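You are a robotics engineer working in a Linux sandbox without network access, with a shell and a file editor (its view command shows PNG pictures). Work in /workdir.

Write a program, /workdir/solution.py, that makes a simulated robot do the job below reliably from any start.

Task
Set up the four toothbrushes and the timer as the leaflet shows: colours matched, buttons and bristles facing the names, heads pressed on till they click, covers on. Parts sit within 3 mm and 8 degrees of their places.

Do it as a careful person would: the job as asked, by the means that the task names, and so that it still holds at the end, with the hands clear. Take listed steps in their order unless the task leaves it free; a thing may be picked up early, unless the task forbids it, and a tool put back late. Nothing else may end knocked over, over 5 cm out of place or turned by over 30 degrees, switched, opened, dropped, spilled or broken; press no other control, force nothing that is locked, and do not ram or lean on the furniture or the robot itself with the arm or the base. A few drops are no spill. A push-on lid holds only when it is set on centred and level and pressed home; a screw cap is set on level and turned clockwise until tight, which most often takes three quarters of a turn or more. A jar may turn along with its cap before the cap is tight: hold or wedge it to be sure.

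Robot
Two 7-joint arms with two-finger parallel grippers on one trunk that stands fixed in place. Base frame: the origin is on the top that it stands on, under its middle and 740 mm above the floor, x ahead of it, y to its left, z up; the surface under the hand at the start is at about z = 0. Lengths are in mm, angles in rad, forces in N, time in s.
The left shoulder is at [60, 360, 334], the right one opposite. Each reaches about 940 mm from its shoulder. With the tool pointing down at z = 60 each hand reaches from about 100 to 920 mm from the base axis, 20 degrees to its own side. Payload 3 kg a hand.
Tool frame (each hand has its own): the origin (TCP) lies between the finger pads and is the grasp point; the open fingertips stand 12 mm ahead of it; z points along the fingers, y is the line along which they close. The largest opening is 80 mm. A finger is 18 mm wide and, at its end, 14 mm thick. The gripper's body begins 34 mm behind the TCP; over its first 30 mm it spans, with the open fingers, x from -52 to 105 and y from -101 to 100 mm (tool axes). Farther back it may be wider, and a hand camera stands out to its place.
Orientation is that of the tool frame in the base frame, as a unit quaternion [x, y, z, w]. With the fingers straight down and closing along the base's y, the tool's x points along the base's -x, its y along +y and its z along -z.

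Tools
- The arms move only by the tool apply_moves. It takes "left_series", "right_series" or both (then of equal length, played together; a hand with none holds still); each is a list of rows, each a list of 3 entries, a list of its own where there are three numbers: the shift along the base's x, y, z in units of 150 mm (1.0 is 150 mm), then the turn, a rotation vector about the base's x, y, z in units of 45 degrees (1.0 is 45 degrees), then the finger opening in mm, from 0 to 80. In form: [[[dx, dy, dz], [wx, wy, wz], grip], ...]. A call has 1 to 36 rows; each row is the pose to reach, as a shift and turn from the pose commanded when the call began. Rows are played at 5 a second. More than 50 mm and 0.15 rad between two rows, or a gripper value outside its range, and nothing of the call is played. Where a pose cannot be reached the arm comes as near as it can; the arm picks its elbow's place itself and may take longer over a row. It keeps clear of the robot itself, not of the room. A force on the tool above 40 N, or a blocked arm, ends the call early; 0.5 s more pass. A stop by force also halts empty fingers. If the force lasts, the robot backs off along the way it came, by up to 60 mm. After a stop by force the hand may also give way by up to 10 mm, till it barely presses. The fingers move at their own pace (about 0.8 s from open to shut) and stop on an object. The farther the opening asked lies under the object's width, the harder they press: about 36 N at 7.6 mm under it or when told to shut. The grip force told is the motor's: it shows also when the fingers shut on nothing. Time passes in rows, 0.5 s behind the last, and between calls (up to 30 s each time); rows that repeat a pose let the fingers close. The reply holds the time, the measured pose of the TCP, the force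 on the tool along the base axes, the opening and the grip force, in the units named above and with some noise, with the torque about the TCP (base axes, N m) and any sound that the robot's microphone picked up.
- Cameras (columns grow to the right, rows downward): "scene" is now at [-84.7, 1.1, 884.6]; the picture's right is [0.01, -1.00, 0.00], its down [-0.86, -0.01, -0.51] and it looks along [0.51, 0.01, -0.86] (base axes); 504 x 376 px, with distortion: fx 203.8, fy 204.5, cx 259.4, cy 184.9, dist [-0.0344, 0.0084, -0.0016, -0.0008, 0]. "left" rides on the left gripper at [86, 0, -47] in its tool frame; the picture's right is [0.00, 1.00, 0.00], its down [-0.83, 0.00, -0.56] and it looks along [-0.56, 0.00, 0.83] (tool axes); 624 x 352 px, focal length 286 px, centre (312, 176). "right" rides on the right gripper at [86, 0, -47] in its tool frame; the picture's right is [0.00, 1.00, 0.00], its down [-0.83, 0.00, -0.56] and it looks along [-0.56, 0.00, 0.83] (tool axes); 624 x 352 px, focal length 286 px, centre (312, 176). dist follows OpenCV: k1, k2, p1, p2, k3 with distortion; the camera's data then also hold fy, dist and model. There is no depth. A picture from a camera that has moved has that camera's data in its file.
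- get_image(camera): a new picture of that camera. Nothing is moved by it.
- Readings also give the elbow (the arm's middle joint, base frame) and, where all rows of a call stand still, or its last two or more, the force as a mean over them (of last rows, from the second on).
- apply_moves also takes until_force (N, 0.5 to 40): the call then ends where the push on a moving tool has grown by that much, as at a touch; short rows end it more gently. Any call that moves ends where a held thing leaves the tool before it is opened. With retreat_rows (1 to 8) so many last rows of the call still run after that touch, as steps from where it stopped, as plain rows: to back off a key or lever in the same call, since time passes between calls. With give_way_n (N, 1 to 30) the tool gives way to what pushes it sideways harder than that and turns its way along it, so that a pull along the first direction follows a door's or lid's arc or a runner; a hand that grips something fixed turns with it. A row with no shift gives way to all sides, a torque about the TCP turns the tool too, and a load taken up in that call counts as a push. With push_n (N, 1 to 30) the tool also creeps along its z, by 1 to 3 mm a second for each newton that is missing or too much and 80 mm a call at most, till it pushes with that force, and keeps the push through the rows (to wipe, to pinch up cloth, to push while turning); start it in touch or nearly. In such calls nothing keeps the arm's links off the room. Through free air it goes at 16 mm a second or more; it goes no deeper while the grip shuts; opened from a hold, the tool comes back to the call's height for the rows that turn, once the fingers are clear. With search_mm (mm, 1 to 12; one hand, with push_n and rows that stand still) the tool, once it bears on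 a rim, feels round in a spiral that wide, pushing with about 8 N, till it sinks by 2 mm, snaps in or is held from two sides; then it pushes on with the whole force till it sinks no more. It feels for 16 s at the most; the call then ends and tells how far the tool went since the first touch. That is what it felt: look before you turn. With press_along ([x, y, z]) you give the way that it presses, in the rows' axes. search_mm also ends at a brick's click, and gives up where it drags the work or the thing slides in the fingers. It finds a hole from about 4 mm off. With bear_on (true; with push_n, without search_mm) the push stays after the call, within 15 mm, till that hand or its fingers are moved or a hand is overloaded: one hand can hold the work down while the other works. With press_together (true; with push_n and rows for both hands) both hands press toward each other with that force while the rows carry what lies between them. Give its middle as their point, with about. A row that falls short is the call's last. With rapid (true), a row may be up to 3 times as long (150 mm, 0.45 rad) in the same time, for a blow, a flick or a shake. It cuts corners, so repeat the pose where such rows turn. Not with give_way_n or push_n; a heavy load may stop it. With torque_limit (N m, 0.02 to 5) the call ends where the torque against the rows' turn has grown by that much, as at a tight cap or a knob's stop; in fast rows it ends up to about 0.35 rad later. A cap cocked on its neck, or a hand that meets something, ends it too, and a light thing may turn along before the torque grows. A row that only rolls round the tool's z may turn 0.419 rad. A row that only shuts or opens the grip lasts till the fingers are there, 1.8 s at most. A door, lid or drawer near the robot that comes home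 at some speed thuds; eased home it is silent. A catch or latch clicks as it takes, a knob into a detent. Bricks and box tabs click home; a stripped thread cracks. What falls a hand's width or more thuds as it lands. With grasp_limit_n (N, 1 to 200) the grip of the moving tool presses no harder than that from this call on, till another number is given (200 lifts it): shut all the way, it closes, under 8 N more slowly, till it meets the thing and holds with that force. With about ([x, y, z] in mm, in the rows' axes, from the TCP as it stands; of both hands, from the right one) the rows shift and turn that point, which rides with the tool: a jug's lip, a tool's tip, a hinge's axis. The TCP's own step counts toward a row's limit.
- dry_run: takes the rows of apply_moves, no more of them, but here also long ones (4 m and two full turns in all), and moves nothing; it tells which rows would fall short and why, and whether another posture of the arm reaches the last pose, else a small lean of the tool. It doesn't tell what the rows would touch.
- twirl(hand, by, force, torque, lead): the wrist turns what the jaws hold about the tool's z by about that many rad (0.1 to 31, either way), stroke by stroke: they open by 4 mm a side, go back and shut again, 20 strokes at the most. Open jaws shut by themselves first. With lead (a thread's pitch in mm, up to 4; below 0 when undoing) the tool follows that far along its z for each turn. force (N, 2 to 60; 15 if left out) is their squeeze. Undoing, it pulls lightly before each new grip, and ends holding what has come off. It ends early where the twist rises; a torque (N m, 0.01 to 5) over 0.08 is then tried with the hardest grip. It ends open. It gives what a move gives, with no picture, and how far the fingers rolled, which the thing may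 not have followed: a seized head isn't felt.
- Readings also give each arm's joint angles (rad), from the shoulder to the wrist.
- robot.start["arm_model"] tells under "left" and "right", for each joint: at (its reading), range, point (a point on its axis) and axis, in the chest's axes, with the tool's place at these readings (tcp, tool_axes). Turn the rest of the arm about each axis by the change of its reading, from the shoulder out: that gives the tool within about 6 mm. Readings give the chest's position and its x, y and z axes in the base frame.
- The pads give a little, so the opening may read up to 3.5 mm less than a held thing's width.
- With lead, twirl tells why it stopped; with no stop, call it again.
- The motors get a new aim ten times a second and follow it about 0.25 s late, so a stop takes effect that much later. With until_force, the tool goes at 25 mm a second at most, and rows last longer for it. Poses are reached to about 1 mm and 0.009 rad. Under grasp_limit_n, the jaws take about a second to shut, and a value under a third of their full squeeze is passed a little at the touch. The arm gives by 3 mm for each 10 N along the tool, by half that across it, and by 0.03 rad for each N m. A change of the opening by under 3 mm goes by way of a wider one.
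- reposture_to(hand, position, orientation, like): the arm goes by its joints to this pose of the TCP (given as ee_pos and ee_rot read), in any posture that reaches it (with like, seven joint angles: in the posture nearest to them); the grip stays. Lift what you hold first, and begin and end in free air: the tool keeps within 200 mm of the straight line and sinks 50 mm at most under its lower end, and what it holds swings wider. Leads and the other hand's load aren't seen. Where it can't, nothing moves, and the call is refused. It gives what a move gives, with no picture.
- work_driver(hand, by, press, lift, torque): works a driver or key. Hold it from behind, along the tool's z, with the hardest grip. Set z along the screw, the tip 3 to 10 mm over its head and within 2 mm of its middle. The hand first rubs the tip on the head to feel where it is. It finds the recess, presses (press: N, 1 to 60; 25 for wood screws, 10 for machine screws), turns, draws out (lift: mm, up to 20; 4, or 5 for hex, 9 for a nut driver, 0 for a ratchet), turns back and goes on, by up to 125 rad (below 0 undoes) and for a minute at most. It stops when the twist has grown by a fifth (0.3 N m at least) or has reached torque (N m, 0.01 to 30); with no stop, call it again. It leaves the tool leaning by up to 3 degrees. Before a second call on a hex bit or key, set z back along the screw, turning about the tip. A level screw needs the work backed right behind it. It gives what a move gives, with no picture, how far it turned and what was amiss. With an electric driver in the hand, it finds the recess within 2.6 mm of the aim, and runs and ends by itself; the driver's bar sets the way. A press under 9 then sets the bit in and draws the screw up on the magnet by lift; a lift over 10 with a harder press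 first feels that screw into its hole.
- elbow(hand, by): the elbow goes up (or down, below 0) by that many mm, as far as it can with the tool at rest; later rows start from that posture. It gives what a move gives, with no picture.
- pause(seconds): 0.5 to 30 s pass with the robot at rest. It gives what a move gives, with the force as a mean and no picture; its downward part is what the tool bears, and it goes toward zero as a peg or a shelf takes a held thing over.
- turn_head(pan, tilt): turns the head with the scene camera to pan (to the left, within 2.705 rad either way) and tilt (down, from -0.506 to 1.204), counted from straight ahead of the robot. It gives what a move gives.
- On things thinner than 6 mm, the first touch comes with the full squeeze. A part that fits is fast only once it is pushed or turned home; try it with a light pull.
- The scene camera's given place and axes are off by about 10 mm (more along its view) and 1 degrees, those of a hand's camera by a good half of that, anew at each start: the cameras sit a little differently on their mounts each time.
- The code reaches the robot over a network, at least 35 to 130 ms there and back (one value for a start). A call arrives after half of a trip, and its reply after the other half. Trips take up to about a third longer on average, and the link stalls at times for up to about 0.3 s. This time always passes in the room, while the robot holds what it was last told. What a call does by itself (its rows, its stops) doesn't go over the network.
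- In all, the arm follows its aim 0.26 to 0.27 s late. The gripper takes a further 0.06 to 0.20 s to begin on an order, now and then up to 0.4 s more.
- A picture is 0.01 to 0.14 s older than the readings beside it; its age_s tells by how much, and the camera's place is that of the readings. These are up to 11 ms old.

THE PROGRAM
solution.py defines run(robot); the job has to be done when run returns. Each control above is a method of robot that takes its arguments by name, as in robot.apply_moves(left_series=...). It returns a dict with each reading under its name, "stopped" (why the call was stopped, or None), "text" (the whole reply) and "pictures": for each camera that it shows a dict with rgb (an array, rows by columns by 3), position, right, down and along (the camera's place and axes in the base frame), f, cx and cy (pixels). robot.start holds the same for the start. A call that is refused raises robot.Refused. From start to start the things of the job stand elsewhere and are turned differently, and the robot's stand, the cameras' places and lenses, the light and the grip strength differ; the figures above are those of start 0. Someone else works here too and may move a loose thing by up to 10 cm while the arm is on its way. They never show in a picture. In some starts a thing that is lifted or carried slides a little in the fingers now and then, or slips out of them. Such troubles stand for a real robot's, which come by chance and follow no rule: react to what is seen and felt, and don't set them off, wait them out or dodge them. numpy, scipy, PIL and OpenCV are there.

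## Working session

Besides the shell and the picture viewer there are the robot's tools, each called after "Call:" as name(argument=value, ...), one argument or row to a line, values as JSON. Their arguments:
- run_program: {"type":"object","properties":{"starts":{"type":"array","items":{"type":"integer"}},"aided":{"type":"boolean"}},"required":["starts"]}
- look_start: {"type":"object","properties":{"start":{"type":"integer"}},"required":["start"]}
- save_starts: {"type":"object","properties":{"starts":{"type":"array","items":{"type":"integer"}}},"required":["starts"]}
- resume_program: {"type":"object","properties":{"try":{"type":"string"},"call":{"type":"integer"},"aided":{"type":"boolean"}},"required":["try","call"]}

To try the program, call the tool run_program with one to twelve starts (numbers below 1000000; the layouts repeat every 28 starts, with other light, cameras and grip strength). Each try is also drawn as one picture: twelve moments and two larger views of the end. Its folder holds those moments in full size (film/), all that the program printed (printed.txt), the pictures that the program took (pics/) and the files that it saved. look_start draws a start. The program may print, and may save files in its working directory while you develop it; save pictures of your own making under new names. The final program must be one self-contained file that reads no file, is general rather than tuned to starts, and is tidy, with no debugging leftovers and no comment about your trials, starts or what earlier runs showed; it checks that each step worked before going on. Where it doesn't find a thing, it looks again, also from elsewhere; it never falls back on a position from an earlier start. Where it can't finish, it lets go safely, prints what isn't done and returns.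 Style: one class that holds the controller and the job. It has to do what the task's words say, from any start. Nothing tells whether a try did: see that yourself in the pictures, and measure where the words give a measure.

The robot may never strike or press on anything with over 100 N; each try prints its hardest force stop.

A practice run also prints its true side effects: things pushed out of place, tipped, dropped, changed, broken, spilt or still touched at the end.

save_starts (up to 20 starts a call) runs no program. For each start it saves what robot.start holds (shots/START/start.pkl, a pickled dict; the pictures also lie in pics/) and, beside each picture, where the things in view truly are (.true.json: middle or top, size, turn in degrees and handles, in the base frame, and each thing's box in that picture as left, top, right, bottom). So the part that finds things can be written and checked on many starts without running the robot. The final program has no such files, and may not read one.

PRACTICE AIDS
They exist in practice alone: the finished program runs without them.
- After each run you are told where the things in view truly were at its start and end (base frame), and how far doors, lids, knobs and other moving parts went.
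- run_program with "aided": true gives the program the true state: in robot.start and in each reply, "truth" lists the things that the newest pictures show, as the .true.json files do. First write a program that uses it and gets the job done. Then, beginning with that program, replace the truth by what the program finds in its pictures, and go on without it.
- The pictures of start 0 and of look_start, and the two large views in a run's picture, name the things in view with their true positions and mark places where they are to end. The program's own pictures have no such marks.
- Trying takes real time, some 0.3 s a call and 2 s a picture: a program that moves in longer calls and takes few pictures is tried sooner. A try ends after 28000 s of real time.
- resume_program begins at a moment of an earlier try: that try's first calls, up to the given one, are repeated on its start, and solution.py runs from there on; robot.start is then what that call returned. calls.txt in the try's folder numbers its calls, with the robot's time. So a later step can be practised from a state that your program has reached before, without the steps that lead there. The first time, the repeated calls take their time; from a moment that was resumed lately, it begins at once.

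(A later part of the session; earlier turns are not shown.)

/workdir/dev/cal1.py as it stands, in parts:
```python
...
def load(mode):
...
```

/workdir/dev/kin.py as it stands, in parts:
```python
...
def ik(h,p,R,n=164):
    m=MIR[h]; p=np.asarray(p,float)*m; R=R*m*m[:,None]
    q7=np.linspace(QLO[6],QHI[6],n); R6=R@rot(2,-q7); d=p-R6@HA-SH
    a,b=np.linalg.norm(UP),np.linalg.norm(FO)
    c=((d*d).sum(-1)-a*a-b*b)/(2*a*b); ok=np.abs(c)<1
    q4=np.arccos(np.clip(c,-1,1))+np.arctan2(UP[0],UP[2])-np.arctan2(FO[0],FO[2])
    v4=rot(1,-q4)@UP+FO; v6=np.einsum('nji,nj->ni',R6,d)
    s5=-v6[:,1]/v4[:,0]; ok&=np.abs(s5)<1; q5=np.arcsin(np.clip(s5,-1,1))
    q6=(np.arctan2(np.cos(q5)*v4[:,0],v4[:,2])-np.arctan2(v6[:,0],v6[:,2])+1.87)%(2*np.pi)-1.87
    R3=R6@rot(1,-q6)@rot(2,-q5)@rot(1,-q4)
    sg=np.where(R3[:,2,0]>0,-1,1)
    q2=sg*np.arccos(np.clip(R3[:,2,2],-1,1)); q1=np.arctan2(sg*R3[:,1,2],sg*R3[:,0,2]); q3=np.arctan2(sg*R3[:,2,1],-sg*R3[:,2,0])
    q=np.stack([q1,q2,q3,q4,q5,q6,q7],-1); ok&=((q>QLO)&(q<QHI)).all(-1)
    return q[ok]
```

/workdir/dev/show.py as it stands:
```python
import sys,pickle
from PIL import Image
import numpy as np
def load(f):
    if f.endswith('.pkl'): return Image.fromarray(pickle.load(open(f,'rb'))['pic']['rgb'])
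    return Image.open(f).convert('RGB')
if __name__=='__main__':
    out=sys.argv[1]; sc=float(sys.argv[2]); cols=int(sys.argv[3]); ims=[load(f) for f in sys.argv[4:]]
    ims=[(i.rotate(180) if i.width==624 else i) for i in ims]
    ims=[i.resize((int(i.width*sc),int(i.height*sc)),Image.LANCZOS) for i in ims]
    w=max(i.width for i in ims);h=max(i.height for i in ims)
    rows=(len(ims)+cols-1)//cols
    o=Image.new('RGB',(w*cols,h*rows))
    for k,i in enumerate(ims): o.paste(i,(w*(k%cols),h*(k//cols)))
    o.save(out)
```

View /tmp/a.png

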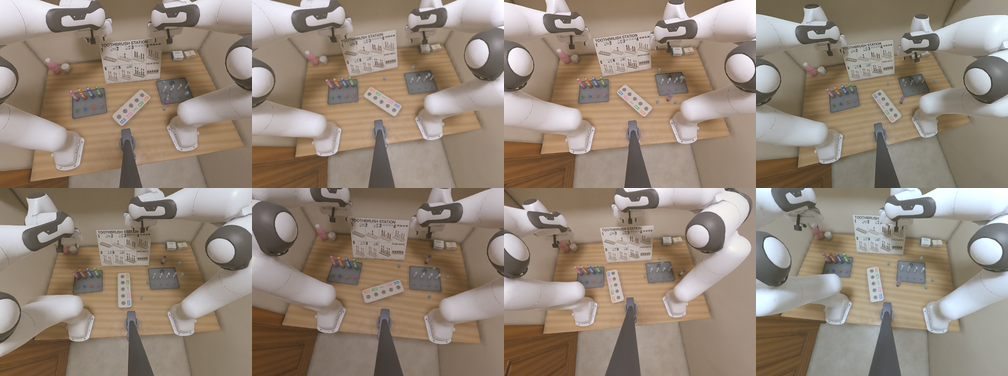

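```bash
cd /workdir; df -h . | tail -1; du -sh runs shots; mkdir -p src
cat > src/a_head.py <<'E'
"""Sets up four toothbrushes and a sand timer in their stand, as the leaflet shows.

Lengths are in mm, forces in N, and poses are 4 x 4 matrices in the base frame. A part's frame has
its origin in the middle of its foot and z along its axis; button, bristles and names face its -y.
"""
from itertools import product
from types import SimpleNamespace as Record

import cv2
import numpy as np
from numpy.linalg import inv, norm
from scipy.optimize import least_squares
from scipy.spatial.transform import Rotation

X, Y, Z = range(3)
DEG = np.pi / 180


def move(x=0.0, y=0.0, z=0.0):
    pose = np.eye(4)
    pose[:3, 3] = x, y, z
    return pose


def turn(axis, angle):
    """The rotation about a coordinate axis; an array of angles gives a stack of them."""
    pose = np.tile(np.eye(4), np.shape(angle) + (1, 1))
    i, j = (axis + 1) % 3, (axis + 2) % 3
    pose[..., i, i] = pose[..., j, j] = np.cos(angle)
    pose[..., j, i] = np.sin(angle)
    pose[..., i, j] = -np.sin(angle)
    return pose


def twist(six):
    """The pose for a shift and a rotation vector."""
    pose = move(*six[:3])
    pose[:3, :3] = cv2.Rodrigues(np.array(six[3:], float))[0]
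    return pose


def rotation_vector(pose):
    return Rotation.from_matrix(pose[..., :3, :3]).as_rotvec()


def transform(pose, points):
    return points @ np.swapaxes(pose[..., :3, :3], -1, -2) + pose[..., None, :3, 3]


def prism(pose, half_x, half_y, bottom, top, corner=0.0):
    """An obstacle: a rectangle with rounded corners, drawn out along the pose's z."""
    return np.r_[inv(pose @ move(z=(bottom + top) / 2))[:3].ravel(),
                 half_x - corner, half_y - corner, (top - bottom) / 2, corner]


def distances(points, prisms):
    """Signed distances from points (..., 3) to m prisms, as (..., m)."""
    prisms, points = prisms.astype("f4"), points.astype("f4")
    x, y, z = (np.abs(points @ prisms[:, 4 * k:4 * k + 3].T + prisms[:, 4 * k + 3]) - prisms[:, 12 + k]
               for k in range(3))

    def join(a, b):
        return np.sqrt(np.maximum(a, 0) ** 2 + np.maximum(b, 0) ** 2) + np.minimum(np.maximum(a, b), 0)

    return join(join(x, y) - prisms[:, 15], z)


# ---------------------------------------------------------------------------------------- the robot
HANDS = ("left", "right")
SIDE = {"left": 1, "right": -1}
SHOULDER = {hand: np.array([60.0, 360.0 * SIDE[hand], 334.0]) for hand in HANDS}
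JOINT_SIGNS = {"left": np.array([-1, 1, -1, 1, -1, 1, -1]), "right": np.ones(7)}
UPPER_ARM, FOREARM, WRIST = np.array([[82.5, 0, 316], [-82.5, 0, 384], [-88, 0, 207]])
JOINT_LOW = np.array([-2.7, -1.6, -2.7, 0.45, -2.7, -0.45, -3.5])
JOINT_HIGH = np.array([2.7, 1.6, 2.7, 2.98, 2.7, 2.4, 1.93])
DOWN = turn(Y, np.pi)
MOUNT = move(86, 0, -47) @ turn(Y, -34.17 * DEG) @ turn(Z, 90 * DEG)
# Spheres (x, y, z, radius) that wrap the links, by the number of the joint that carries them.
ARM_SPHERES = {
    2: [(30, 0, 250, 75), (82, -50, 316, 70), (82, 50, 316, 70)],
    3: [(-50, 0, 60, 72), (-82, 0, 125, 70), (-82, 0, 195, 72)],
    4: [(0, side * y, z, 62) for side in (-1, 1) for y, z in ((50, -120), (60, -55), (70, 0))],
    5: [(-30, 0, 0, 65), (-88, 0, -15, 60), (-88, 0, 40, 56)],
}
HAND_SPHERES = ([(0, y, -55, 23) for y in np.linspace(-82, 82, 11)]
                + [(0, y, -88, 33) for y in np.linspace(-72, 72, 7)]
                + [(0, -52, -125, 36), (0, 0, -128, 50), (0, 52, -125, 36), (-38, 0, -55, 20), (-38, 0, -72, 20),
                   (50, 0, -78, 25), (92, -12, -64, 28), (92, 12, -64, 28)])
# For a finger, y counts outward from the face of its pad.
FINGER_SPHERES = [(x, 7, z, 6) for x in (-4, 4) for z in (6, -3)] + [(0, 13, -14, 11), (0, 16, -26, 12)]


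def link_poses(hand, joints):
    """The poses of an arm's seven links, of which the last is the tool."""
    joints = np.asarray(joints) * JOINT_SIGNS[hand]
    offsets = {3: UPPER_ARM, 4: FOREARM, 6: WRIST}
    pose, poses = move(*SHOULDER[hand]), []
    for k in range(7):
        pose = pose @ move(*offsets.get(k, ())) @ turn(Y if k % 2 else Z, joints[..., k])
        poses.append(pose)
    return poses


def postures(hand, tool):
    """The joint angles that reach a tool pose, one set for each sampled angle of the last joint."""
    def about(axis, angle):
        return turn(axis, angle)[:, :3, :3]

    sign = JOINT_SIGNS[hand]
    q7 = np.linspace(JOINT_LOW[6], JOINT_HIGH[6], 140) * sign[6]
    wrist = tool[:3, :3] @ about(Z, -q7)
    span = tool[:3, 3] - wrist @ WRIST - SHOULDER[hand]
    bend = ((span ** 2).sum(1) - UPPER_ARM @ UPPER_ARM - FOREARM @ FOREARM) / (2 * norm(UPPER_ARM) * norm(FOREARM))
    q4 = np.arccos(bend.clip(-1, 1)) + np.arctan2(*UPPER_ARM[::2]) - np.arctan2(*FOREARM[::2])
    inner, outer = about(Y, -q4) @ UPPER_ARM + FOREARM, np.einsum("nji,nj->ni", wrist, span)
    roll = -outer[:, Y] / inner[:, X]
    q5 = np.arcsin(roll.clip(-1, 1))
    q6 = np.arctan2(np.cos(q5) * inner[:, X], inner[:, Z]) - np.arctan2(outer[:, X], outer[:, Z])
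    q6 = (q6 + 2) % (2 * np.pi) - 2
    upper = wrist @ about(Y, -q6) @ about(Z, -q5) @ about(Y, -q4)
    flip = np.where(upper[:, 2, 0] > 0, -1, 1)
    q1 = np.arctan2(flip * upper[:, 1, 2], flip * upper[:, 0, 2])
    q2 = flip * np.arccos(upper[:, 2, 2].clip(-1, 1))
    q3 = np.arctan2(flip * upper[:, 2, 1], -flip * upper[:, 2, 0])
    joints = np.stack([q1, q2, q3, q4, q5, q6, q7], 1) * sign
    return joints[(abs(bend) < 1) & (abs(roll) < 1) & ((joints > JOINT_LOW) & (joints < JOINT_HIGH)).all(1)]
E
python3 - <<'E'
import sys,pickle,time; sys.path.insert(0,'/workdir/src')
from a_head import *
np.set_printoptions(suppress=True,precision=3,linewidth=160)
print(MOUNT)
for n in (0,5,18):
  d=pickle.load(open(f'/workdir/shots/{n}/start.pkl','rb'))
  for h in HANDS:
    q=np.array(d[h+'_joint angles']); T=link_poses(h,q)[-1]; t=time.time(); Q=postures(h,T); t=time.time()-t
    print(T[:3,3]-d[h+'_ee_pos'],len(Q),np.abs(Q-q).max(1).min(),np.abs(link_poses(h,Q)[-1]-T).max(),t)
E
```

```text
/dev/vda        252G  1.6G   80G   2% /
132M	runs
83M	shots
[[  0.     -0.827  -0.562  86.   ]
 [  1.      0.      0.      0.   ]
 [  0.     -0.562   0.827 -47.   ]
 [  0.      0.      0.      1.   ]]
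[-0.442  0.523 -0.399] 48 0.04951551465139059 3.410605131648481e-13 0.001973390579223633
[ 0.225 -0.061  0.527] 35 0.08489395963219959 5.115907697472721e-13 0.001089334487915039
[-0.043  0.366 -0.147] 49 0.0018767742037979485 3.410605131648481e-13 0.001054525375366211
[-0.175 -0.214 -0.212] 44 0.789259009183214 9.094947017729282e-13 0.0010821819305419922
[-0.329 -0.368 -0.035] 34 0.07581919625202362 3.410605131648481e-13 0.0011227130889892578
[ 0.37  -0.048  0.246] 49 0.032549283397664476 2.8421709430404007e-13 0.0009567737579345703
```

```bash
cd /workdir; mkdir -p dev2
cat > dev2/survey0.py <<'E'

import pickle, time
class Failure(Exception): pass
PARK = np.array([0, -0.9, 0, 2.0, 0, 2.0, 0])
SURVEY = [(400, 380, 0, 75, 420), (330, 480, 90, 62, 400), (220, 330, 180, 62, 400), (330, 150, -90, 62, 400), (400, 120, 0, 62, 420)]
class S:
    def __init__(self, robot):
        self.robot = robot; self.state = dict(robot.start); self.views = []; self.truth = {}
        self.rng = np.random.default_rng(0); self.logf = open('log.txt', 'w')
        I = np.eye(4)
        self.room = [prism(move(400), 2000, 2000, -100, 0), prism(move(y=1020), 2000, 500, -100, 2000), prism(move(y=-1020), 2000, 500, -100, 2000),
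                     prism(move(1150), 500, 2000, -100, 2000), prism(move(950), 500, 2000, 630, 2000),
                     prism(I, 55, 55, 0, 100, 55), prism(turn(Y, -6 * DEG), 35, 35, 0, 950, 20), prism(move(-85), 70, 90, 820, 980)]
        for h in HANDS:
            f = move(*SHOULDER[h][:2])
            self.room += [prism(f @ move(-40), 115, 100, 0, 150, 50), prism(f, 75, 75, 0, 400, 75), prism(f, 130, 130, 250, 400, 130)]
        self.extra = [prism(move(400), 2000, 2000, 0, 160), prism(move(930), 480, 400, 0, 270)]
        self.n = 0
        self.note(robot.start)
    def note(self, r):
        for t in r.get('truth') or []:
            if 'centre' in t: self.truth[(t['name'], tuple(t['centre']))] = t
    def log(self, *a): print(*a, file=self.logf, flush=True)
    def call(self, name, **kw):
        r = getattr(self.robot, name)(**kw); self.n += 1; self.state.update(r); self.note(r)
        if r.get('stopped'): print('STOP', name, r['stopped']); self.log('STOP', r['text'])
        return r
    def joints(self, h): return np.array(self.state[h + '_joint angles'])
    def tool(self, h):
        p = move(*self.state[h + '_ee_pos']); p[:3, :3] = Rotation.from_quat(self.state[h + '_ee_rot']).as_matrix(); return p
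    def obstacles(self, hand):
        other = HANDS[hand == 'left']; L = link_poses(other, self.joints(other))
        return np.array(self.room + self.extra + [prism(L[2] @ move(45), 110, 120, 0, 390, 70), prism(L[3] @ move(-60), 95, 130, -60, 450, 70),
                                                  prism(L[5] @ move(-60), 90, 70, -70, 100, 40), prism(L[6] @ move(30), 90, 108, -140, 14, 30)])
    def gaps(self, hand, joints, opening, obstacles):
        links = link_poses(hand, joints)
        tool = HAND_SPHERES + [(x, s * (y + opening / 2), z, r) for x, y, z, r in FINGER_SPHERES for s in (-1, 1)]
        groups = [(links[k], np.array(s, float)) for k, s in {**ARM_SPHERES, 6: tool}.items()]
        pts = np.concatenate([transform(p, s[:, :3]) for p, s in groups], -2); rad = np.concatenate([s[:, 3] for _, s in groups])
        return (distances(pts, obstacles) - rad[:, None]).min(-2)
    def reach(self, hand, tool, opening, obstacles, least):
        q = postures(hand, tool)
        if not len(q): return np.inf, None
        cost = .05 * q[:, 2] ** 2 + .5 * q[:, 4] ** 2 + (660 - link_poses(hand, q)[3][:, 2, 3]) / 200 + 4 * np.maximum(q[:, 3] - 2.8, 0)
        best = np.argsort(cost)[:24:3]; q, cost = q[best], cost[best]
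        g = self.gaps(hand, q, opening, obstacles)
        cost = np.where(g.min(1) > least, cost + ((np.maximum(least + 13 - g, 0) / 8) ** 2).sum(1), np.inf)
        return cost.min(), q[cost.argmin()]
    def routes(self, hand, a, b):
        ends = link_poses(hand, np.array([a, b]))[-1]; z = ends[:, 2, 3]
        def lifted(k, q, height):
            if height - z[k] < 20: return q
            c = postures(hand, move(z=height - z[k]) @ ends[k])
            return c[norm(c - q, axis=1).argmin()] if len(c) else q
        yield [a, b]
        for height in (200, 260, 320, 380): yield [a, lifted(0, a, height), lifted(1, b, height), b]
        for k in range(300):
            height = self.rng.uniform(150, 400); c, d = lifted(0, a, height), lifted(1, b, height)
            yield [a, c, np.clip((c + d) / 2 + self.rng.normal(0, .15 + k / 400, 7), JOINT_LOW, JOINT_HIGH), d, b]
    def travel(self, hand, goal):
        start = self.joints(hand); obs = self.obstacles(hand); g = self.state[hand + '_opening']
        need = np.minimum(15, self.gaps(hand, np.array([start, goal]), g, obs).min(0) - 2)
        for n, route in enumerate(self.routes(hand, start, goal)):
            legs = [(a, b) for a, b in zip(route, route[1:]) if a is not b]
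            if all((self.gaps(hand, np.linspace(a, b, 3 + int(norm(b - a) / .04)), g, obs) >= need).all() for a, b in legs): break
        else: raise Failure('no way')
        for a, b in legs:
            for q in np.linspace(a, b, 2 + int(abs(b - a)[:6].max() / .9))[1:]:
                T = link_poses(hand, q)[-1]; t0 = self.state['t']; q0 = self.joints(hand)
                self.call('reposture_to', hand=hand, position=T[:3, 3].tolist(), orientation=Rotation.from_matrix(T[:3, :3]).as_quat().tolist(), like=q.tolist())
                self.log(hand, 'route', n, 'dt %.1f dq %.2f' % (self.state['t'] - t0, abs(q - q0).max()), 'qerr %.3f' % abs(self.joints(hand) - q).max(), (self.tool(hand) - T)[:3, 3].round(1), q.round(2))
    def look_at(self, hand, point, azimuth, pitch, distance):
        obs = self.obstacles(hand); opts = []
        for da, dp, k in product(range(-180, 180, 20), (0, -12, 12, 24), (1, 1.2, .85)):
            if pitch + dp > 92: continue
            cam = move(*point) @ turn(Z, (azimuth + da) * DEG) @ turn(Y, (pitch + dp - 55.83) * DEG) @ DOWN @ move(*-MOUNT[:3, 3]) @ MOUNT @ move(z=-k * distance)
            opts.append(((da / 25) ** 2 + (dp / 12) ** 2 + (k != 1), cam @ inv(MOUNT), (da, dp, k)))
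        best = (np.inf, None, None)
        for c, T, tag in sorted(opts, key=lambda o: o[0]):
            if c > best[0]: break
            e, q = self.reach(hand, T, 80, obs, 10)
            if c + e < best[0]: best = (c + e, q, tag)
        self.log('look', hand, point, azimuth, best[0], best[2])
        if best[1] is None: return
        self.travel(hand, best[1]); self.call('pause', seconds=.5); self.snap(hand)
    def snap(self, hand):
        r = self.call('get_image', camera=hand); P = r['pictures'][hand]
        self.views.append(dict(hand=hand, n=self.n, pic={k: v for k, v in P.items() if k != 'rgb'}, truth=r.get('truth'), tool=self.tool(hand), opening=self.state[hand + '_opening'],
                               joints={h: self.joints(h) for h in HANDS}))
    def run(self):
        for h in HANDS: self.travel(h, PARK)
        r = self.call('get_image', camera='scene'); self.scene = dict(n=self.n, pic={k: v for k, v in r['pictures']['scene'].items() if k != 'rgb'}, truth=r.get('truth'))
        find = lambda w: [t for (n, _), t in self.truth.items() if w in n][-1]
        st, lf = find('stand'), find('leaflet')
        L = move(*lf['centre'][:2]) @ turn(Z, lf['yaw'] * DEG); St = move(*st['centre'][:2]) @ turn(Z, st['yaw'] * DEG)
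        wide = self.extra[1]
        for h in HANDS:
            self.extra[1] = wide
            for x, y, az, p, d in SURVEY: self.look_at(h, (x, y * SIDE[h], 0), az * SIDE[h], p, d)
            self.extra[1] = prism(L @ move(y=30), 215, 85, 0, 270)
            for u, az, p, d in ((-50, 0, 68, 260), (60, -90, 45, 250), (50, 180, 56, 250), (-50, 90, 72, 250)):
                self.look_at(h, (St @ [u, -25, 30, 1])[:3], az * SIDE[h], p, d)
            self.travel(h, PARK)
def run(robot):
    s = S(robot); t = time.time()
    try: s.run()
    finally: pickle.dump(dict(views=s.views, scene=getattr(s, 'scene', None), truth=list(s.truth.values())), open('views.pkl', 'wb')); print('real', round(time.time() - t), 'sim', s.state['t'])
E
cat src/a_head.py dev2/survey0.py > solution.py
cat > dev2/fake.py <<'E'
import sys,pickle,os; sys.path.insert(0,'/workdir')
import numpy as np
from scipy.spatial.transform import Rotation
import solution as M
class Fake:
    class Refused(Exception): pass
    def __init__(s,n):
        s.start=pickle.load(open(f'/workdir/shots/{n}/start.pkl','rb'))
        import json; t=json.load(open(f'/workdir/shots/{n}/pics/000_scene.true.json')); s.start['truth']=t['things'] if isinstance(t,dict) else t; s.t=0
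    def reposture_to(s,hand,position,orientation,like): s.t+=2; return {hand+'_ee_pos':position,hand+'_ee_rot':orientation,hand+'_joint angles':like,'t':s.t}
    def pause(s,seconds): return {}
    def get_image(s,camera): return {'pictures':{camera:s.start['pictures'][camera]}}
os.makedirs('/tmp/f',exist_ok=True); os.chdir('/tmp/f')
for n in map(int,sys.argv[1:]):
    try: M.run(Fake(n))
    except Exception as e: print(n,'ERR',repr(e))
    L=open('log.txt').read().splitlines()
    print(n,[l.split(' (')[-1][:-1].replace(' ','') for l in L if l.startswith('look')],[int(l.split()[2]) for l in L if 'route' in l and l.split()[2]!='0'])
E
python3 dev2/fake.py 0 1 5 18 22 23 26
```

```text
real 2 sim 34
0 ERR Failure('no way')
0 ['0,0,1', '0,0,1', '0,-12,1', '0,0,1', '0,0,1', '0,0,1', '0,12,1', '0,12,1', '0,-12,1'] [60, 60, 60, 85, 85, 27, 27, 32, 32]
real 0 sim 8
1 ERR IndexError('list index out of range')
1 [] [60, 60, 85, 85]
real 1 sim 0.0
5 ERR Failure('no way')
5 [] []
real 1 sim 0.0
18 ERR Failure('no way')
18 [] []
real 1 sim 0.0
22 ERR Failure('no way')
22 [] []
real 1 sim 0.0
23 ERR Failure('no way')
23 [] []
real 1 sim 4
26 ERR Failure('no way')
26 [] [113, 113]
```

```bash
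cd /workdir; python3 - <<'E'
import re
s=open('dev2/survey0.py').read()
a=s.index("    def routes("); b=s.index("        for a, b in legs:")
s=s[:a]+'''    def route(self, hand, start, goal, clear):
        ends = link_poses(hand, np.array([start, goal]))[-1]
        def lifted(k, q, height):
            rise = height - ends[k, 2, 3]
            c = postures(hand, move(z=rise) @ ends[k]) if rise > 20 else []
            return [c[norm(c - q, axis=1).argmin()]] if len(c) else []
        for height, via in product((0, 200, 260, 320), ([], [READY])):
            route = [start] + lifted(0, start, height) + via + lifted(1, goal, height) + [goal]
            if all(map(clear, route, route[1:])): return route, height + len(via)
        trees = [[start]], [[goal]]
        for k in range(1200):
            own, other = trees[k % 2], trees[1 - k % 2]
            aim = self.rng.normal((start + goal + READY) / 3, .2 + abs(goal - start) / 2).clip(JOINT_LOW, JOINT_HIGH)
            stem = min(own, key=lambda way: norm(way[-1] - aim))
            node = stem[-1] + (aim - stem[-1]) * self.rng.uniform(.1, 1)
            if clear(stem[-1], node):
                own.append(stem + [node])
                mate = min(other, key=lambda way: norm(way[-1] - node))
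                if clear(node, mate[-1]):
                    route = (own[-1] + mate[::-1])[::1 - 2 * (k % 2)]
                    short = [0]
                    while short[-1] < len(route) - 1:
                        short.append(next(j for j in range(len(route) - 1, 0, -1) if j == short[-1] + 1 or clear(route[short[-1]], route[j])))
                    return [route[j] for j in short], 1000 + k
        raise Failure('no way')
    def travel(self, hand, goal):
        start = self.joints(hand); obs = self.obstacles(hand); g = self.state[hand + '_opening']
        need = np.minimum(15, self.gaps(hand, np.array([start, goal]), g, obs).min(0) - 3)
        route, n = self.route(hand, start, goal, lambda a, b: (self.gaps(hand, np.linspace(a, b, 3 + int(norm(b - a) / .04)), g, obs) >= need).all())
        legs = zip(route, route[1:])
'''+s[b:]
s=s.replace("SURVEY = [","READY = np.array([0, -0.6, 0, 2.65, 0, 1.09, 0])\nSURVEY = [")
s=s.replace("st, lf = find('stand'), find('leaflet')","st = find('stand')")
s=s.replace("L = move(*lf['centre'][:2]) @ turn(Z, lf['yaw'] * DEG); St","St")
s=s.replace("            self.extra[1] = prism(L","            lf = find('leaflet'); L = move(*lf['centre'][:2]) @ turn(Z, lf['yaw'] * DEG)\n            self.extra[1] = prism(L")
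open('dev2/survey0.py','w').write(s)
E
cat src/a_head.py dev2/survey0.py > solution.py; python3 -c "
from solution import *
print(link_poses('left',READY)[-1].round(2),link_poses('left',PARK)[-1].round(2))"; python3 dev2/fake.py 0 1 5 18 22 23 26 2 3 4 19
```

```text
[[ -1.     0.     0.   416.78]
 [  0.     1.     0.   360.  ]
 [ -0.     0.    -1.   330.68]
 [  0.     0.     0.     1.  ]] [[-1.0000e+00  0.0000e+00  4.0000e-02  2.6508e+02]
 [ 0.0000e+00  1.0000e+00  0.0000e+00  3.6000e+02]
 [-4.0000e-02  0.0000e+00 -1.0000e+00  6.3960e+02]
 [ 0.0000e+00  0.0000e+00  0.0000e+00  1.0000e+00]]
real 2 sim 86
0 ['0,0,1', '0,0,1', '0,-12,1', '0,0,1', '0,0,1', '0,0,1', '0,12,1', '0,12,1', '0,-12,1', '0,0,1', '0,0,1', '0,-12,1', '0,0,1', '0,0,1', '0,0,1', '0,0,1.2', '0,12,1', '0,0,1'] [1050, 1050, 1050, 1050, 1267, 1267, 1267, 1267, 1028, 1028, 1028, 1003, 1003, 1141, 1141, 1141, 1141, 1141, 1040, 1040, 1010, 1010, 1010, 1074, 1074, 1074, 1074, 1074]
real 1 sim 28
1 ERR IndexError('list index out of range')
1 ['0,0,1', '0,0,1', '0,-12,1', '0,0,1', '0,0,1'] [1149, 1149, 1149, 1149, 1153, 1153, 1153, 1082, 1082, 1082]
real 1 sim 30
5 ERR IndexError('list index out of range')
5 ['0,0,1', '0,0,1', '0,-12,1', '0,0,1', '0,0,1'] [1027, 1027, 1027, 1027, 1111, 1111, 1111, 1111, 1054, 1054, 1054]
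real 1 sim 78
18 ['0,0,1', '0,0,1', '0,-12,1', '0,0,1', '0,0,1', '0,0,1', '0,0,1.2', '0,0,1', '0,0,1', '0,0,1', '0,0,1', '0,-12,1', '0,0,1', '0,0,1', '0,0,1', '0,24,1.2', '0,0,1.2', '0,-12,1'] [1111, 1111, 1111, 1111, 1111, 1111, 1037, 1037, 1037, 1044, 1044, 260, 260, 260, 260, 1003, 1003, 1003, 1021, 1021, 260, 260, 260]
real 0 sim 30
22 ERR IndexError('list index out of range')
22 ['0,0,1', '0,0,1', '0,-12,1', '0,0,1', '0,0,1'] [1051, 1051, 1051, 1051, 1, 1, 1, 1042, 1042, 1042, 1042]
real 1 sim 32
23 ERR IndexError('list index out of range')
23 ['0,0,1', '0,0,1', '0,-12,1', '0,0,1', '0,0,1'] [1027, 1027, 1027, 1027, 1027, 1201, 1201, 1201, 1201, 1201, 1025, 1025]
real 2 sim 84
26 ['0,0,1', '0,0,1', '0,-12,1', '0,0,1', '0,0,1', '0,12,1', '-20,12,1', '0,0,1', '0,-12,1', '0,0,1', '0,0,1', '0,-12,1', '0,0,1', '0,0,1', '0,0,1', '0,0,1.2', '0,0,1', '0,0,1'] [1027, 1027, 1027, 1227, 1227, 1227, 1227, 1005, 1005, 1005, 1105, 1105, 1105, 1105, 1105, 1018, 1018, 1018, 1000, 1000, 1000, 1105, 1105, 1105, 1105, 1105, 1105]
real 1 sim 28
2 ERR IndexError('list index out of range')
2 ['0,0,1', '0,0,1', '0,-12,1', '0,0,1', '0,0,1'] [1149, 1149, 1149, 1149, 1167, 1167, 1167, 1068, 1068, 1068]
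real 2 sim 82
3 ['0,0,1', '0,0,1', '0,-12,1', '0,0,1', '0,0,1', '0,0,1', '0,12,1', '0,0,1', '0,0,1', '0,0,1', '0,0,1', '0,-12,1', '0,0,1', '0,0,1', '0,12,1', '0,12,1', '0,0,1', '-20,-12,1'] [1, 1, 1, 1139, 1139, 1054, 1054, 1054, 1, 1, 1, 1183, 1183, 1183, 1183, 1183, 1036, 1036, 1036, 1118, 1118, 1118, 1118]
real 1 sim 24
4 ERR IndexError('list index out of range')
4 ['0,0,1', '0,0,1', '0,-12,1', '0,0,1', '0,0,1'] [1149, 1149, 1149, 1079, 1079, 1079, 1025, 1025]
real 3 sim 86
19 ['0,0,1', '0,0,1', '0,-12,1', '0,0,1', '0,0,1', '0,0,1', '0,12,1', '0,0,1', '0,0,1', '0,0,1', '0,0,1', '0,-12,1', '0,0,1', '0,0,1', '0,0,1', '80,0,1.2', '0,0,1.2', '0,0,1'] [1, 1, 1, 1086, 1086, 1086, 1086, 1049, 1049, 1049, 1002, 1002, 1002, 1058, 1058, 1058, 1058, 1021, 1021, 1008, 1008, 1004, 1004, 1004, 1508, 1508, 1508, 1508]
```

```bash
cd /workdir; sed -e 's/^        route, n = self.route(hand.*/        G=self.gaps(hand, np.linspace(start,goal,40), g, obs); print(hand,start.round(1),goal.round(1),[(int(i),int(G[0,i]),int(G[:,i].min()),int(G[-1,i])) for i in np.flatnonzero((G<need).any(0))])\n&/' dev2/survey0.py | cat src/a_head.py - > solution.py; python3 dev2/fake.py 0 | cut -c1-170;  cat src/a_head.py dev2/survey0.py > solution.py
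```

```text
left [ 0.1 -0.3 -0.   2.5 -0.   0.9  0. ] [ 0.  -0.9  0.   2.   0.   2.   0. ] [(4, 53, -74, 129)]
right [ 0.3  0.3  0.1  1.7 -0.   1.1  0.4] [ 0.  -0.9  0.   2.   0.   2.   0. ] [(4, -22, -152, 129)]
left [ 0.  -0.9  0.   2.   0.   2.   0. ] [-0.4 -0.6  0.3  2.6  0.1  1.5 -0.2] [(4, 129, -26, 29)]
left [-0.4 -0.6  0.3  2.6  0.1  1.5 -0.2] [-0.4 -0.9  0.2  2.9  0.3  1.2  1.2] []
left [-0.4 -0.9  0.2  2.9  0.3  1.2  1.2] [ 0.1 -0.6  0.   2.8  0.   1.  -3.1] []
left [ 0.1 -0.6  0.   2.8  0.   1.  -3.1] [ 0.1 -0.8  0.4  2.9  0.2  1.1 -1.4] []
left [ 0.1 -0.8  0.4  2.9  0.2  1.1 -1.4] [ 0.4 -0.7  0.4  2.7  0.3  1.2  0.5] []
left [ 0.4 -0.7  0.4  2.7  0.3  1.2  0.5] [ 1.2 -0.4 -0.2  2.8  0.2  0.8  0.9] [(1, 31, 3, 26)]
left [ 1.2 -0.4 -0.2  2.8  0.2  0.8  0.9] [ 0.6 -0.3  0.   2.8 -0.   0.6 -0.9] []
left [ 0.6 -0.3  0.   2.8 -0.   0.6 -0.9] [ 0.4 -0.2  0.4  2.8 -0.1  0.5 -2.2] []
left [ 0.4 -0.2  0.4  2.8 -0.1  0.5 -2.2] [ 1.6 -0.3 -0.6  2.8 -0.2  0.6 -3.5] []
left [ 1.6 -0.3 -0.6  2.8 -0.2  0.6 -3.5] [ 0.  -0.9  0.   2.   0.   2.   0. ] [(1, 39, -50, 28), (4, 190, -29, 129)]
right [ 0.  -0.9  0.   2.   0.   2.   0. ] [-0.4 -0.6  0.3  2.6  0.1  1.5 -0.2] [(4, 129, -26, 29)]
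right [-0.4 -0.6  0.3  2.6  0.1  1.5 -0.2] [-0.4 -0.9  0.2  2.9  0.3  1.2  1.2] []
right [-0.4 -0.9  0.2  2.9  0.3  1.2  1.2] [ 0.1 -0.6  0.   2.8  0.   1.  -3.1] []
right [ 0.1 -0.6  0.   2.8  0.   1.  -3.1] [ 0.1 -0.8  0.4  2.9  0.2  1.1 -1.4] []
right [ 0.1 -0.8  0.4  2.9  0.2  1.1 -1.4] [ 0.4 -0.7  0.4  2.7  0.3  1.2  0.5] []
right [ 0.4 -0.7  0.4  2.7  0.3  1.2  0.5] [ 1.6 -0.1 -0.4  2.5  0.2  0.8  1. ] [(2, 31, 11, 91)]
right [ 1.6 -0.1 -0.4  2.5  0.2  0.8  1. ] [ 1.1 -0.2 -0.3  2.7  0.1  0.5 -0.9] []
right [ 1.1 -0.2 -0.3  2.7  0.1  0.5 -0.9] [ 1.4  0.1 -0.4  2.4 -0.2  0.6 -1.9] []
right [ 1.4  0.1 -0.4  2.4 -0.2  0.6 -1.9] [ 2.2 -0.2 -1.1  2.7 -0.2  0.3 -3.5] []
right [ 2.2 -0.2 -1.1  2.7 -0.2  0.3 -3.5] [ 0.  -0.9  0.   2.   0.   2.   0. ] [(2, 65, -69, 28), (4, 194, -45, 129)]
real 4 sim 86
0 ['0,0,1', '0,0,1', '0,-12,1', '0,0,1', '0,0,1', '0,0,1', '0,12,1', '0,12,1', '0,-12,1', '0,0,1', '0,0,1', '0,-12,1', '0,0,1', '0,0,1', '0,0,1', '0,0,1.2', '0,12,1', '0,
```

```bash
cd /workdir; python3 - <<'E'
s=open('dev2/survey0.py').read()
s=s.replace("PARK = np.array([0, -0.9, 0, 2.0, 0, 2.0, 0])","PARK = np.array([0, -1.25, 0, 2.45, 0, 1.94, 0])")
s=s.replace("READY = np.array([0, -0.6, 0, 2.65, 0, 1.09, 0])","READY = np.array([0, -0.85, 0, 2.8, 0, 1.19, 0])")
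s=s.replace("([], [READY]))","([], [np.r_[READY[:6], (start[6] + goal[6]) / 2]]))")
open('dev2/survey0.py','w').write(s)
E
cat src/a_head.py dev2/survey0.py > solution.py; python3 dev2/fake.py 0 18 26 3 19 | sed 's/\[.*\] \[/[/'
```

```text
real 2 sim 82
0 [1, 1, 1078, 1078, 1078, 1078, 1078, 1, 1, 1004, 1004, 1033, 1033, 1033, 1033, 1, 1, 1021, 1021, 1021, 1300, 1300, 1300, 1300, 1300, 1300]
real 1 sim 72
18 [1008, 1008, 1008, 1008, 1008, 1, 1, 260, 260, 260, 260, 1, 1, 1, 1, 1]
real 2 sim 78
26 [1, 1, 1083, 1083, 1083, 1, 1, 1070, 1070, 1070, 1070, 1070, 1070, 1, 1, 1020, 1020, 1020, 1020, 1243, 1243, 1243, 1243, 1243]
real 1 sim 78
3 [1, 1, 1, 1, 1, 1, 260, 260, 260, 1068, 1068, 1068, 1068, 1068, 1068, 1, 1, 1078, 1078, 1078, 1078]
real 2 sim 86
19 [1008, 1008, 1008, 1008, 1008, 1129, 1129, 1, 1, 1000, 1000, 1000, 1223, 1223, 1223, 1223, 1, 1, 1047, 1047, 1028, 1028, 1028, 1084, 1084, 1084, 1084, 1084]
```

```bash
cd /workdir; sed -i 's/cost = .05 \* q\[:, 2\]/cost = .4 * q[:, 2]/' dev2/survey0.py; cat src/a_head.py dev2/survey0.py > solution.py; python3 dev2/fake.py 0 18 26 3 19 | sed 's/\[.*\] \[/[/' | grep -v real
```

```text
0 [1, 1, 1078, 1078, 1078, 1078, 1078, 1, 1, 1004, 1004, 1033, 1033, 1033, 1033, 1, 1, 1211, 1211, 1211, 1211]
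18 [1008, 1008, 1008, 1008, 1008, 1, 1, 260, 260, 260, 260, 1, 1, 1, 1, 1]
26 [1, 1, 1083, 1083, 1083, 1, 1, 1009, 1009, 1060, 1060, 1060, 1060, 1060, 1060, 1, 1, 1130, 1130, 1130, 1130, 1130]
3 [1, 1, 1, 1, 1, 1, 1006, 1006, 1006, 260, 260, 260, 1323, 1323, 1323, 1, 1, 1032, 1032, 1032]
19 [1008, 1008, 1008, 1008, 1008, 1129, 1129, 1, 1, 1000, 1000, 1223, 1223, 1223, 1223, 1, 1, 1006, 1006, 1026, 1026, 1216, 1216, 1216, 1216, 1216, 1216, 1216]
```

Call:
run_program(
  starts=[1,22],
  aided=true,
)

```text
start 1: the program crashed; ended at 36 s after 24 calls; force stops 0; side effects: none; picture: runs/013_start1/film.png
truly, at the start (base frame, mm): stone toothbrush stand middle [232.0, -63.0, 15.0], turned -53.0 degrees; blue toothbrush handle middle [359.0, 209.0, 78.0], turned -87.0 degrees; blue marker ring middle [266.0, 260.0, 14.0], turned -87.0 degrees; bristle cover middle [279.0, -473.0, 19.0], turned 179.0 degrees; pink toothbrush handle middle [353.0, 321.0, 78.0], turned -87.0 degrees; pink marker ring middle [272.0, 149.0, 14.0], turned -87.0 degrees; bristle cover middle [393.0, -330.0, 19.0], turned -59.0 degrees; green toothbrush handle middle [362.0, 153.0, 78.0], turned -87.0 degrees; green marker ring middle [263.0, 316.0, 14.0], turned -87.0 degrees; orange toothbrush handle middle [356.0, 265.0, 78.0], turned -87.0 degrees; orange marker ring middle [269.0, 205.0, 14.0], turned -87.0 degrees; bristle cover middle [190.0, -281.0, 15.0], turned 67.0 degrees; sand timer middle [261.0, -324.0, 21.0], turned -116.0 degrees; brush head middle [321.0, -311.0, 44.0], turned -90.0 degrees; brush head middle [321.0, -367.0, 44.0], turned -90.0 degrees; brush head middle [322.0, -423.0, 44.0], turned -90.0 degrees
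truly, at the end (base frame, mm): stone toothbrush stand middle [232.0, -63.0, 15.0], turned -53.0 degrees; blue toothbrush handle middle [359.0, 209.0, 78.0], turned -87.0 degrees; blue marker ring middle [266.0, 260.0, 14.0], turned -87.0 degrees; bristle cover middle [279.0, -473.0, 19.0], turned 179.0 degrees; pink toothbrush handle middle [353.0, 321.0, 78.0], turned -87.0 degrees; pink marker ring middle [272.0, 149.0, 14.0], turned -87.0 degrees; bristle cover middle [393.0, -330.0, 19.0], turned -59.0 degrees; green toothbrush handle middle [362.0, 153.0, 78.0], turned -87.0 degrees; green marker ring middle [263.0, 316.0, 14.0], turned -87.0 degrees; bristle cover middle [185.0, -520.0, 15.0], turned 175.0 degrees; orange toothbrush handle middle [356.0, 265.0, 78.0], turned -87.0 degrees; orange marker ring middle [269.0, 205.0, 14.0], turned -87.0 degrees; bristle cover middle [190.0, -281.0, 15.0], turned 67.0 degrees; sand timer middle [261.0, -324.0, 21.0], turned -116.0 degrees; brush head middle [321.0, -311.0, 44.0], turned -90.0 degrees; brush head middle [321.0, -367.0, 44.0], turned -90.0 degrees
real 22 sim 35.6
Traceback (most recent call last):
  File "solution.py", line 246, in run
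    try: s.run()
         ~~~~~^^
  File "solution.py", line 239, in run
    lf = find('leaflet'); L = move(*lf['centre'][:2]) @ turn(Z, lf['yaw'] * DEG)
  File "solution.py", line 232, in <lambda>
    find = lambda w: [t for (n, _), t in self.truth.items() if w in n][-1]
                     ~~~~~~~~~~~~~~~~~~~~~~~~~~~~~~~~~~~~~~~~~~~~~~~~~^^^^
IndexError: list index out of range

start 22: the program ran to its end; ended at 112 s after 71 calls; force stops 0; side effects: none; picture: runs/013_start22/film.png
truly, at the start (base frame, mm): stone toothbrush stand middle [206.0, 121.0, 15.0], turned -170.0 degrees; blue toothbrush handle middle [350.0, 307.0, 78.0], turned -90.0 degrees; bristle cover middle [364.0, -189.0, 19.0], turned 131.0 degrees; pink toothbrush handle middle [350.0, 419.0, 78.0], turned -90.0 degrees; bristle cover middle [272.0, -147.0, 15.0], turned 48.0 degrees; green toothbrush handle middle [350.0, 251.0, 78.0], turned -90.0 degrees; bristle cover middle [442.0, -304.0, 15.0], turned 39.0 degrees; orange toothbrush handle middle [350.0, 363.0, 78.0], turned -90.0 degrees; bristle cover middle [389.0, -321.0, 19.0], turned -99.0 degrees; sand timer middle [259.0, -465.0, 47.0], turned 131.0 degrees; brush head middle [305.0, -201.0, 44.0], turned -90.0 degrees; brush head middle [305.0, -257.0, 44.0], turned -90.0 degrees; brush head middle [305.0, -313.0, 44.0], turned -90.0 degrees; brush head middle [305.0, -369.0, 44.0], turned -90.0 degrees; baby oil bottle flip lid middle [625.0, 595.0, 147.0], turned to -0.0 degrees (shut 0.0, open 150.0); face cream jar lid middle [635.0, 515.0, 42.0], turned -100.0 degrees
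truly, at the end (base frame, mm): stone toothbrush stand middle [206.0, 121.0, 15.0], turned -170.0 degrees; blue toothbrush handle middle [350.0, 307.0, 78.0], turned -90.0 degrees; blue marker ring middle [260.0, 363.0, 14.0], turned -90.0 degrees; bristle cover middle [364.0, -189.0, 19.0], turned 131.0 degrees; pink toothbrush handle middle [350.0, 419.0, 78.0], turned -90.0 degrees; pink marker ring middle [260.0, 251.0, 14.0], turned -90.0 degrees; bristle cover middle [272.0, -147.0, 15.0], turned 48.0 degrees; green toothbrush handle middle [350.0, 251.0, 78.0], turned -90.0 degrees; green marker ring middle [260.0, 419.0, 14.0], turned -90.0 degrees; bristle cover middle [442.0, -304.0, 15.0], turned 39.0 degrees; orange toothbrush handle middle [350.0, 363.0, 78.0], turned -90.0 degrees; orange marker ring middle [260.0, 307.0, 14.0], turned -90.0 degrees; bristle cover middle [389.0, -321.0, 19.0], turned -99.0 degrees; sand timer middle [259.0, -465.0, 47.0], turned 131.0 degrees; brush head middle [305.0, -201.0, 44.0], turned -90.0 degrees; brush head middle [305.0, -257.0, 44.0], turned -90.0 degrees
truly, parts that move: baby oil bottle flip lid turns from 0 (shut) to 150 (open) degrees: -0 at the start, -0 to -0 on the way, -0 at the end
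real 71 sim 112.2
```

```bash
cd /workdir; grep -v look runs/013_start22/log.txt | cut -c1-110 | head -30; python3 dev/show.py /tmp/a.png 0.5 3 $(ls runs/013_start22/pics/*_right.png | tail -9) $(ls runs/013_start22/pics/*_left.png | tail -9 | head -6); ls runs/013_start22/pics | grep png | tr '\n' ' '
```

```text
left route 1 dt 1.9 dq 0.64 qerr 0.005 [-0.7 -0.3  0.3] [ 0.   -0.85  0.    2.8   0.    1.19 -0.11]
left route 1 dt 1.8 dq 0.75 qerr 0.005 [ 0.   0.  -0.4] [ 0.   -1.25  0.    2.45  0.    1.94  0.  ]
right route 1098 dt 2.1 dq 0.57 qerr 0.014 [ 0.2 -0.5 -0.1] [ 0.08 -0.36  0.33  2.46  0.15  0.73  0.22]
right route 1098 dt 1.6 dq 0.49 qerr 0.012 [-0.2 -0.6 -0.4] [-0.1  -0.85  0.1   2.66  0.07  0.91  0.2 ]
right route 1098 dt 1.5 dq 0.52 qerr 0.010 [-0.3 -0.3 -0.1] [-0.05 -1.05  0.05  2.56  0.04  1.43  0.1 ]
right route 1098 dt 1.5 dq 0.52 qerr 0.009 [-0.1  0.5  0.3] [ 0.   -1.25  0.    2.45  0.    1.94  0.  ]
left route 1 dt 2.0 dq 0.75 qerr 0.005 [ 0.4 -0.5  0. ] [ 0.   -0.85  0.    2.8   0.    1.19 -0.09]
left route 1 dt 1.4 dq 0.35 qerr 0.006 [ 0.1  0.1 -0.3] [-0.35 -0.59  0.26  2.57  0.09  1.47 -0.18]
left route 0 dt 2.9 dq 1.40 qerr 0.003 [ 0.  -0.4 -0.3] [-0.36 -0.93  0.25  2.91  0.33  1.19  1.23]
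left route 0 dt 6.7 dq 4.30 qerr 0.040 [-0.2  0.2 -0.3] [ 0.07 -0.55  0.02  2.76  0.02  1.03 -3.07]
left route 0 dt 3.3 dq 1.69 qerr 0.008 [-0.2 -0.3 -0.3] [ 0.06 -0.84  0.36  2.85  0.18  1.14 -1.35]
left route 0 dt 3.5 dq 1.87 qerr 0.005 [-0.1 -0.4 -0.3] [ 0.36 -0.69  0.39  2.69  0.33  1.21  0.52]
left route 0 dt 1.4 dq 0.27 qerr 0.009 [ 0.  -0.2  0. ] [ 0.33 -0.41  0.33  2.79  0.41  1.14  0.37]
left route 1005 dt 4.2 dq 2.33 qerr 0.022 [-0.1  0.1  0.2] [ 0.52 -0.44  0.01  2.86  0.19  1.02 -1.96]
left route 1005 dt 1.7 dq 0.65 qerr 0.005 [ 0.5 -0.4  0.4] [ 0.64 -0.3  -0.07  2.8   0.3   0.97 -2.6 ]
left route 0 dt 1.5 dq 0.37 qerr 0.030 [-0.5  0.1 -0.5] [ 0.48 -0.48  0.29  2.85  0.33  0.94 -2.64]
left route 0 dt 6.9 dq 4.44 qerr 0.066 [-0.3  0.1  0. ] [-0.02 -0.98  1.02  2.83  0.96  1.14  1.81]
left route 0 dt 2.1 dq 0.89 qerr 0.001 [-0.   0.   0.4] [-0.03 -1.15  0.53  2.63  0.5   1.57  0.89]
left route 0 dt 2.0 dq 0.89 qerr 0.002 [-0.3  0.1 -0. ] [ 0.   -1.25  0.    2.45  0.    1.94  0.  ]
right route 1 dt 1.9 dq 0.75 qerr 0.009 [0.1 0.5 0. ] [ 0.   -0.85  0.    2.8   0.    1.19 -0.09]
right route 1 dt 1.4 dq 0.36 qerr 0.010 [ 0.1 -0.1  0. ] [-0.35 -0.59  0.26  2.57  0.09  1.47 -0.18]
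right route 0 dt 2.8 dq 1.41 qerr 0.005 [ 0.3  0.3 -0.2] [-0.36 -0.93  0.25  2.91  0.33  1.19  1.23]
right route 0 dt 6.7 dq 4.30 qerr 0.051 [ 0.3 -0.6 -0.4] [ 0.07 -0.55  0.02  2.76  0.02  1.03 -3.07]
right route 0 dt 3.2 dq 1.70 qerr 0.006 [-0.3 -0.2 -0.1] [ 0.06 -0.84  0.36  2.85  0.18  1.14 -1.35]
right route 0 dt 3.5 dq 1.87 qerr 0.006 [-0.3  0.   0. ] [ 0.36 -0.69  0.39  2.69  0.33  1.21  0.52]
right route 0 dt 2.3 dq 0.87 qerr 0.044 [-0.1  0.6  0.3] [ 1.22  0.18 -0.01  2.17  0.26  0.89  1.03]
right route 0 dt 2.7 dq 1.26 qerr 0.011 [-0.2  0.1  0.2] [ 1.48 -0.36 -0.15  2.86 -0.02  0.45 -0.22]
right route 0 dt 3.2 dq 1.64 qerr 0.035 [-0.1  0.3  0.4] [ 1.33  0.12 -0.05  2.32  0.    0.7  -1.86]
right route 260 dt 2.1 dq 0.79 qerr 0.013 [ 0.5 -0.   0. ] [ 0.57  0.06  0.71  2.3   0.    0.79 -1.86]
right route 260 dt 2.0 dq 0.81 qerr 0.805 [-0.   0.6  0.3] [-0.22 -0.01  1.51  2.27  0.    0.88 -1.86]
000_left.png 000_right.png 000_scene.png 008_scene.png 012_left.png 016_left.png 020_left.png 024_left.png 027_left.png 031_left.png 036_left.png 040_left.png 044_left.png 051_right.png 055_right.png 059_right.png 063_right.png 066_right.png 070_right.png 073_right.png 077_right.png 085_right.png 
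```

View /tmp/a.png

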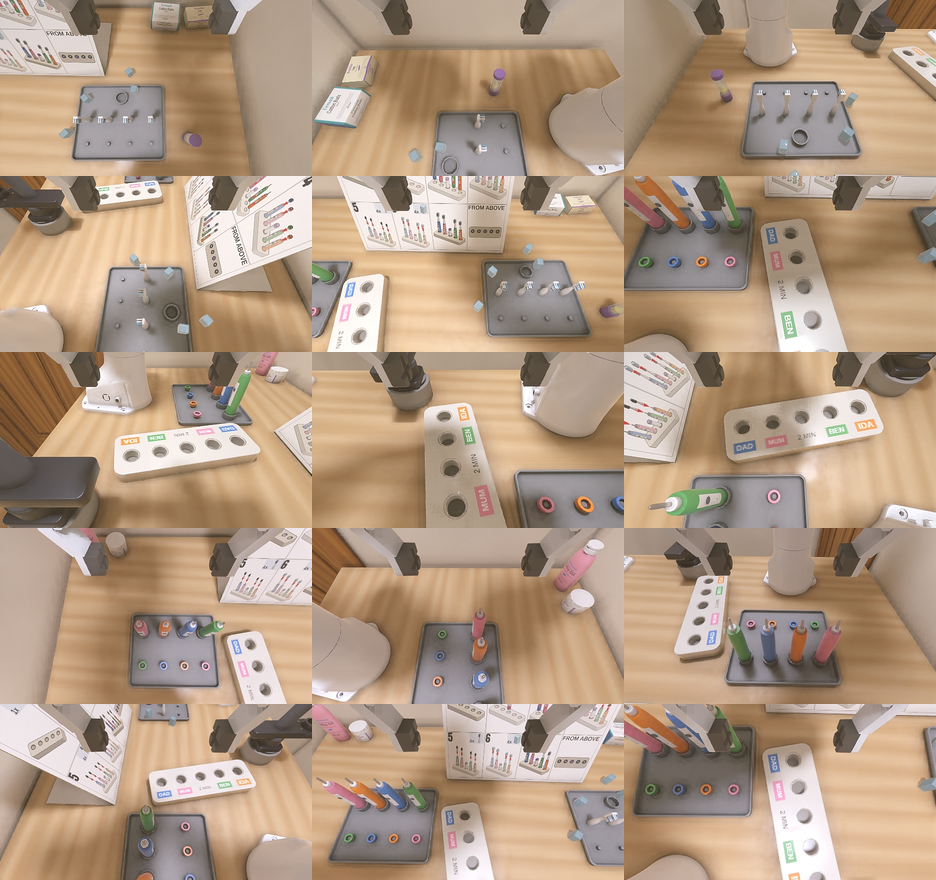

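```bash
cd /workdir; python3 - <<'E'
s=open('dev2/survey0.py').read()
s=s.replace("""            lf = find('leaflet'); L = move(*lf['centre'][:2]) @ turn(Z, lf['yaw'] * DEG)
            self.extra[1] = prism(L @ move(y=30), 215, 85, 0, 270)""","""            if any('leaflet' in n for n, _ in self.truth):
                lf = find('leaflet'); L = move(*lf['centre'][:2]) @ turn(Z, lf['yaw'] * DEG)
                self.extra[1] = prism(L @ move(y=30), 215, 85, 0, 270)""")
s=s.replace("((-50, 0, 68, 260), (60, -90, 45, 250), (50, 180, 56, 250), (-50, 90, 72, 250))","((-50, 70, 72, 260), (0, 0, 45, 270), (60, -90, 62, 250), (0, -170, 56, 270))")
open('dev2/survey0.py','w').write(s)
E
cat src/a_head.py dev2/survey0.py > solution.py; python3 dev2/fake.py 1 2 4 5 | sed 's/\[.*\] \[/[/' | grep -v real
```

```text
1 [1050, 1050, 1050, 1074, 1074, 1074, 1074, 1, 1, 1073, 1073, 1073, 1073, 1, 1, 1008, 1008, 1008, 1080, 1080, 1080]
2 [1180, 1180, 1180, 1, 1, 1, 1, 1259, 1259, 1259, 1259, 1259, 1, 1, 1003, 1003, 1126, 1126, 1126, 1126]
4 [1002, 1002, 1, 1, 1, 1, 261, 261, 261, 1, 1, 1065, 1065, 1065]
5 [1002, 1002, 1, 1, 1, 1, 1079, 1079, 1079, 1079, 1, 1, 1061, 1061, 1061]
```

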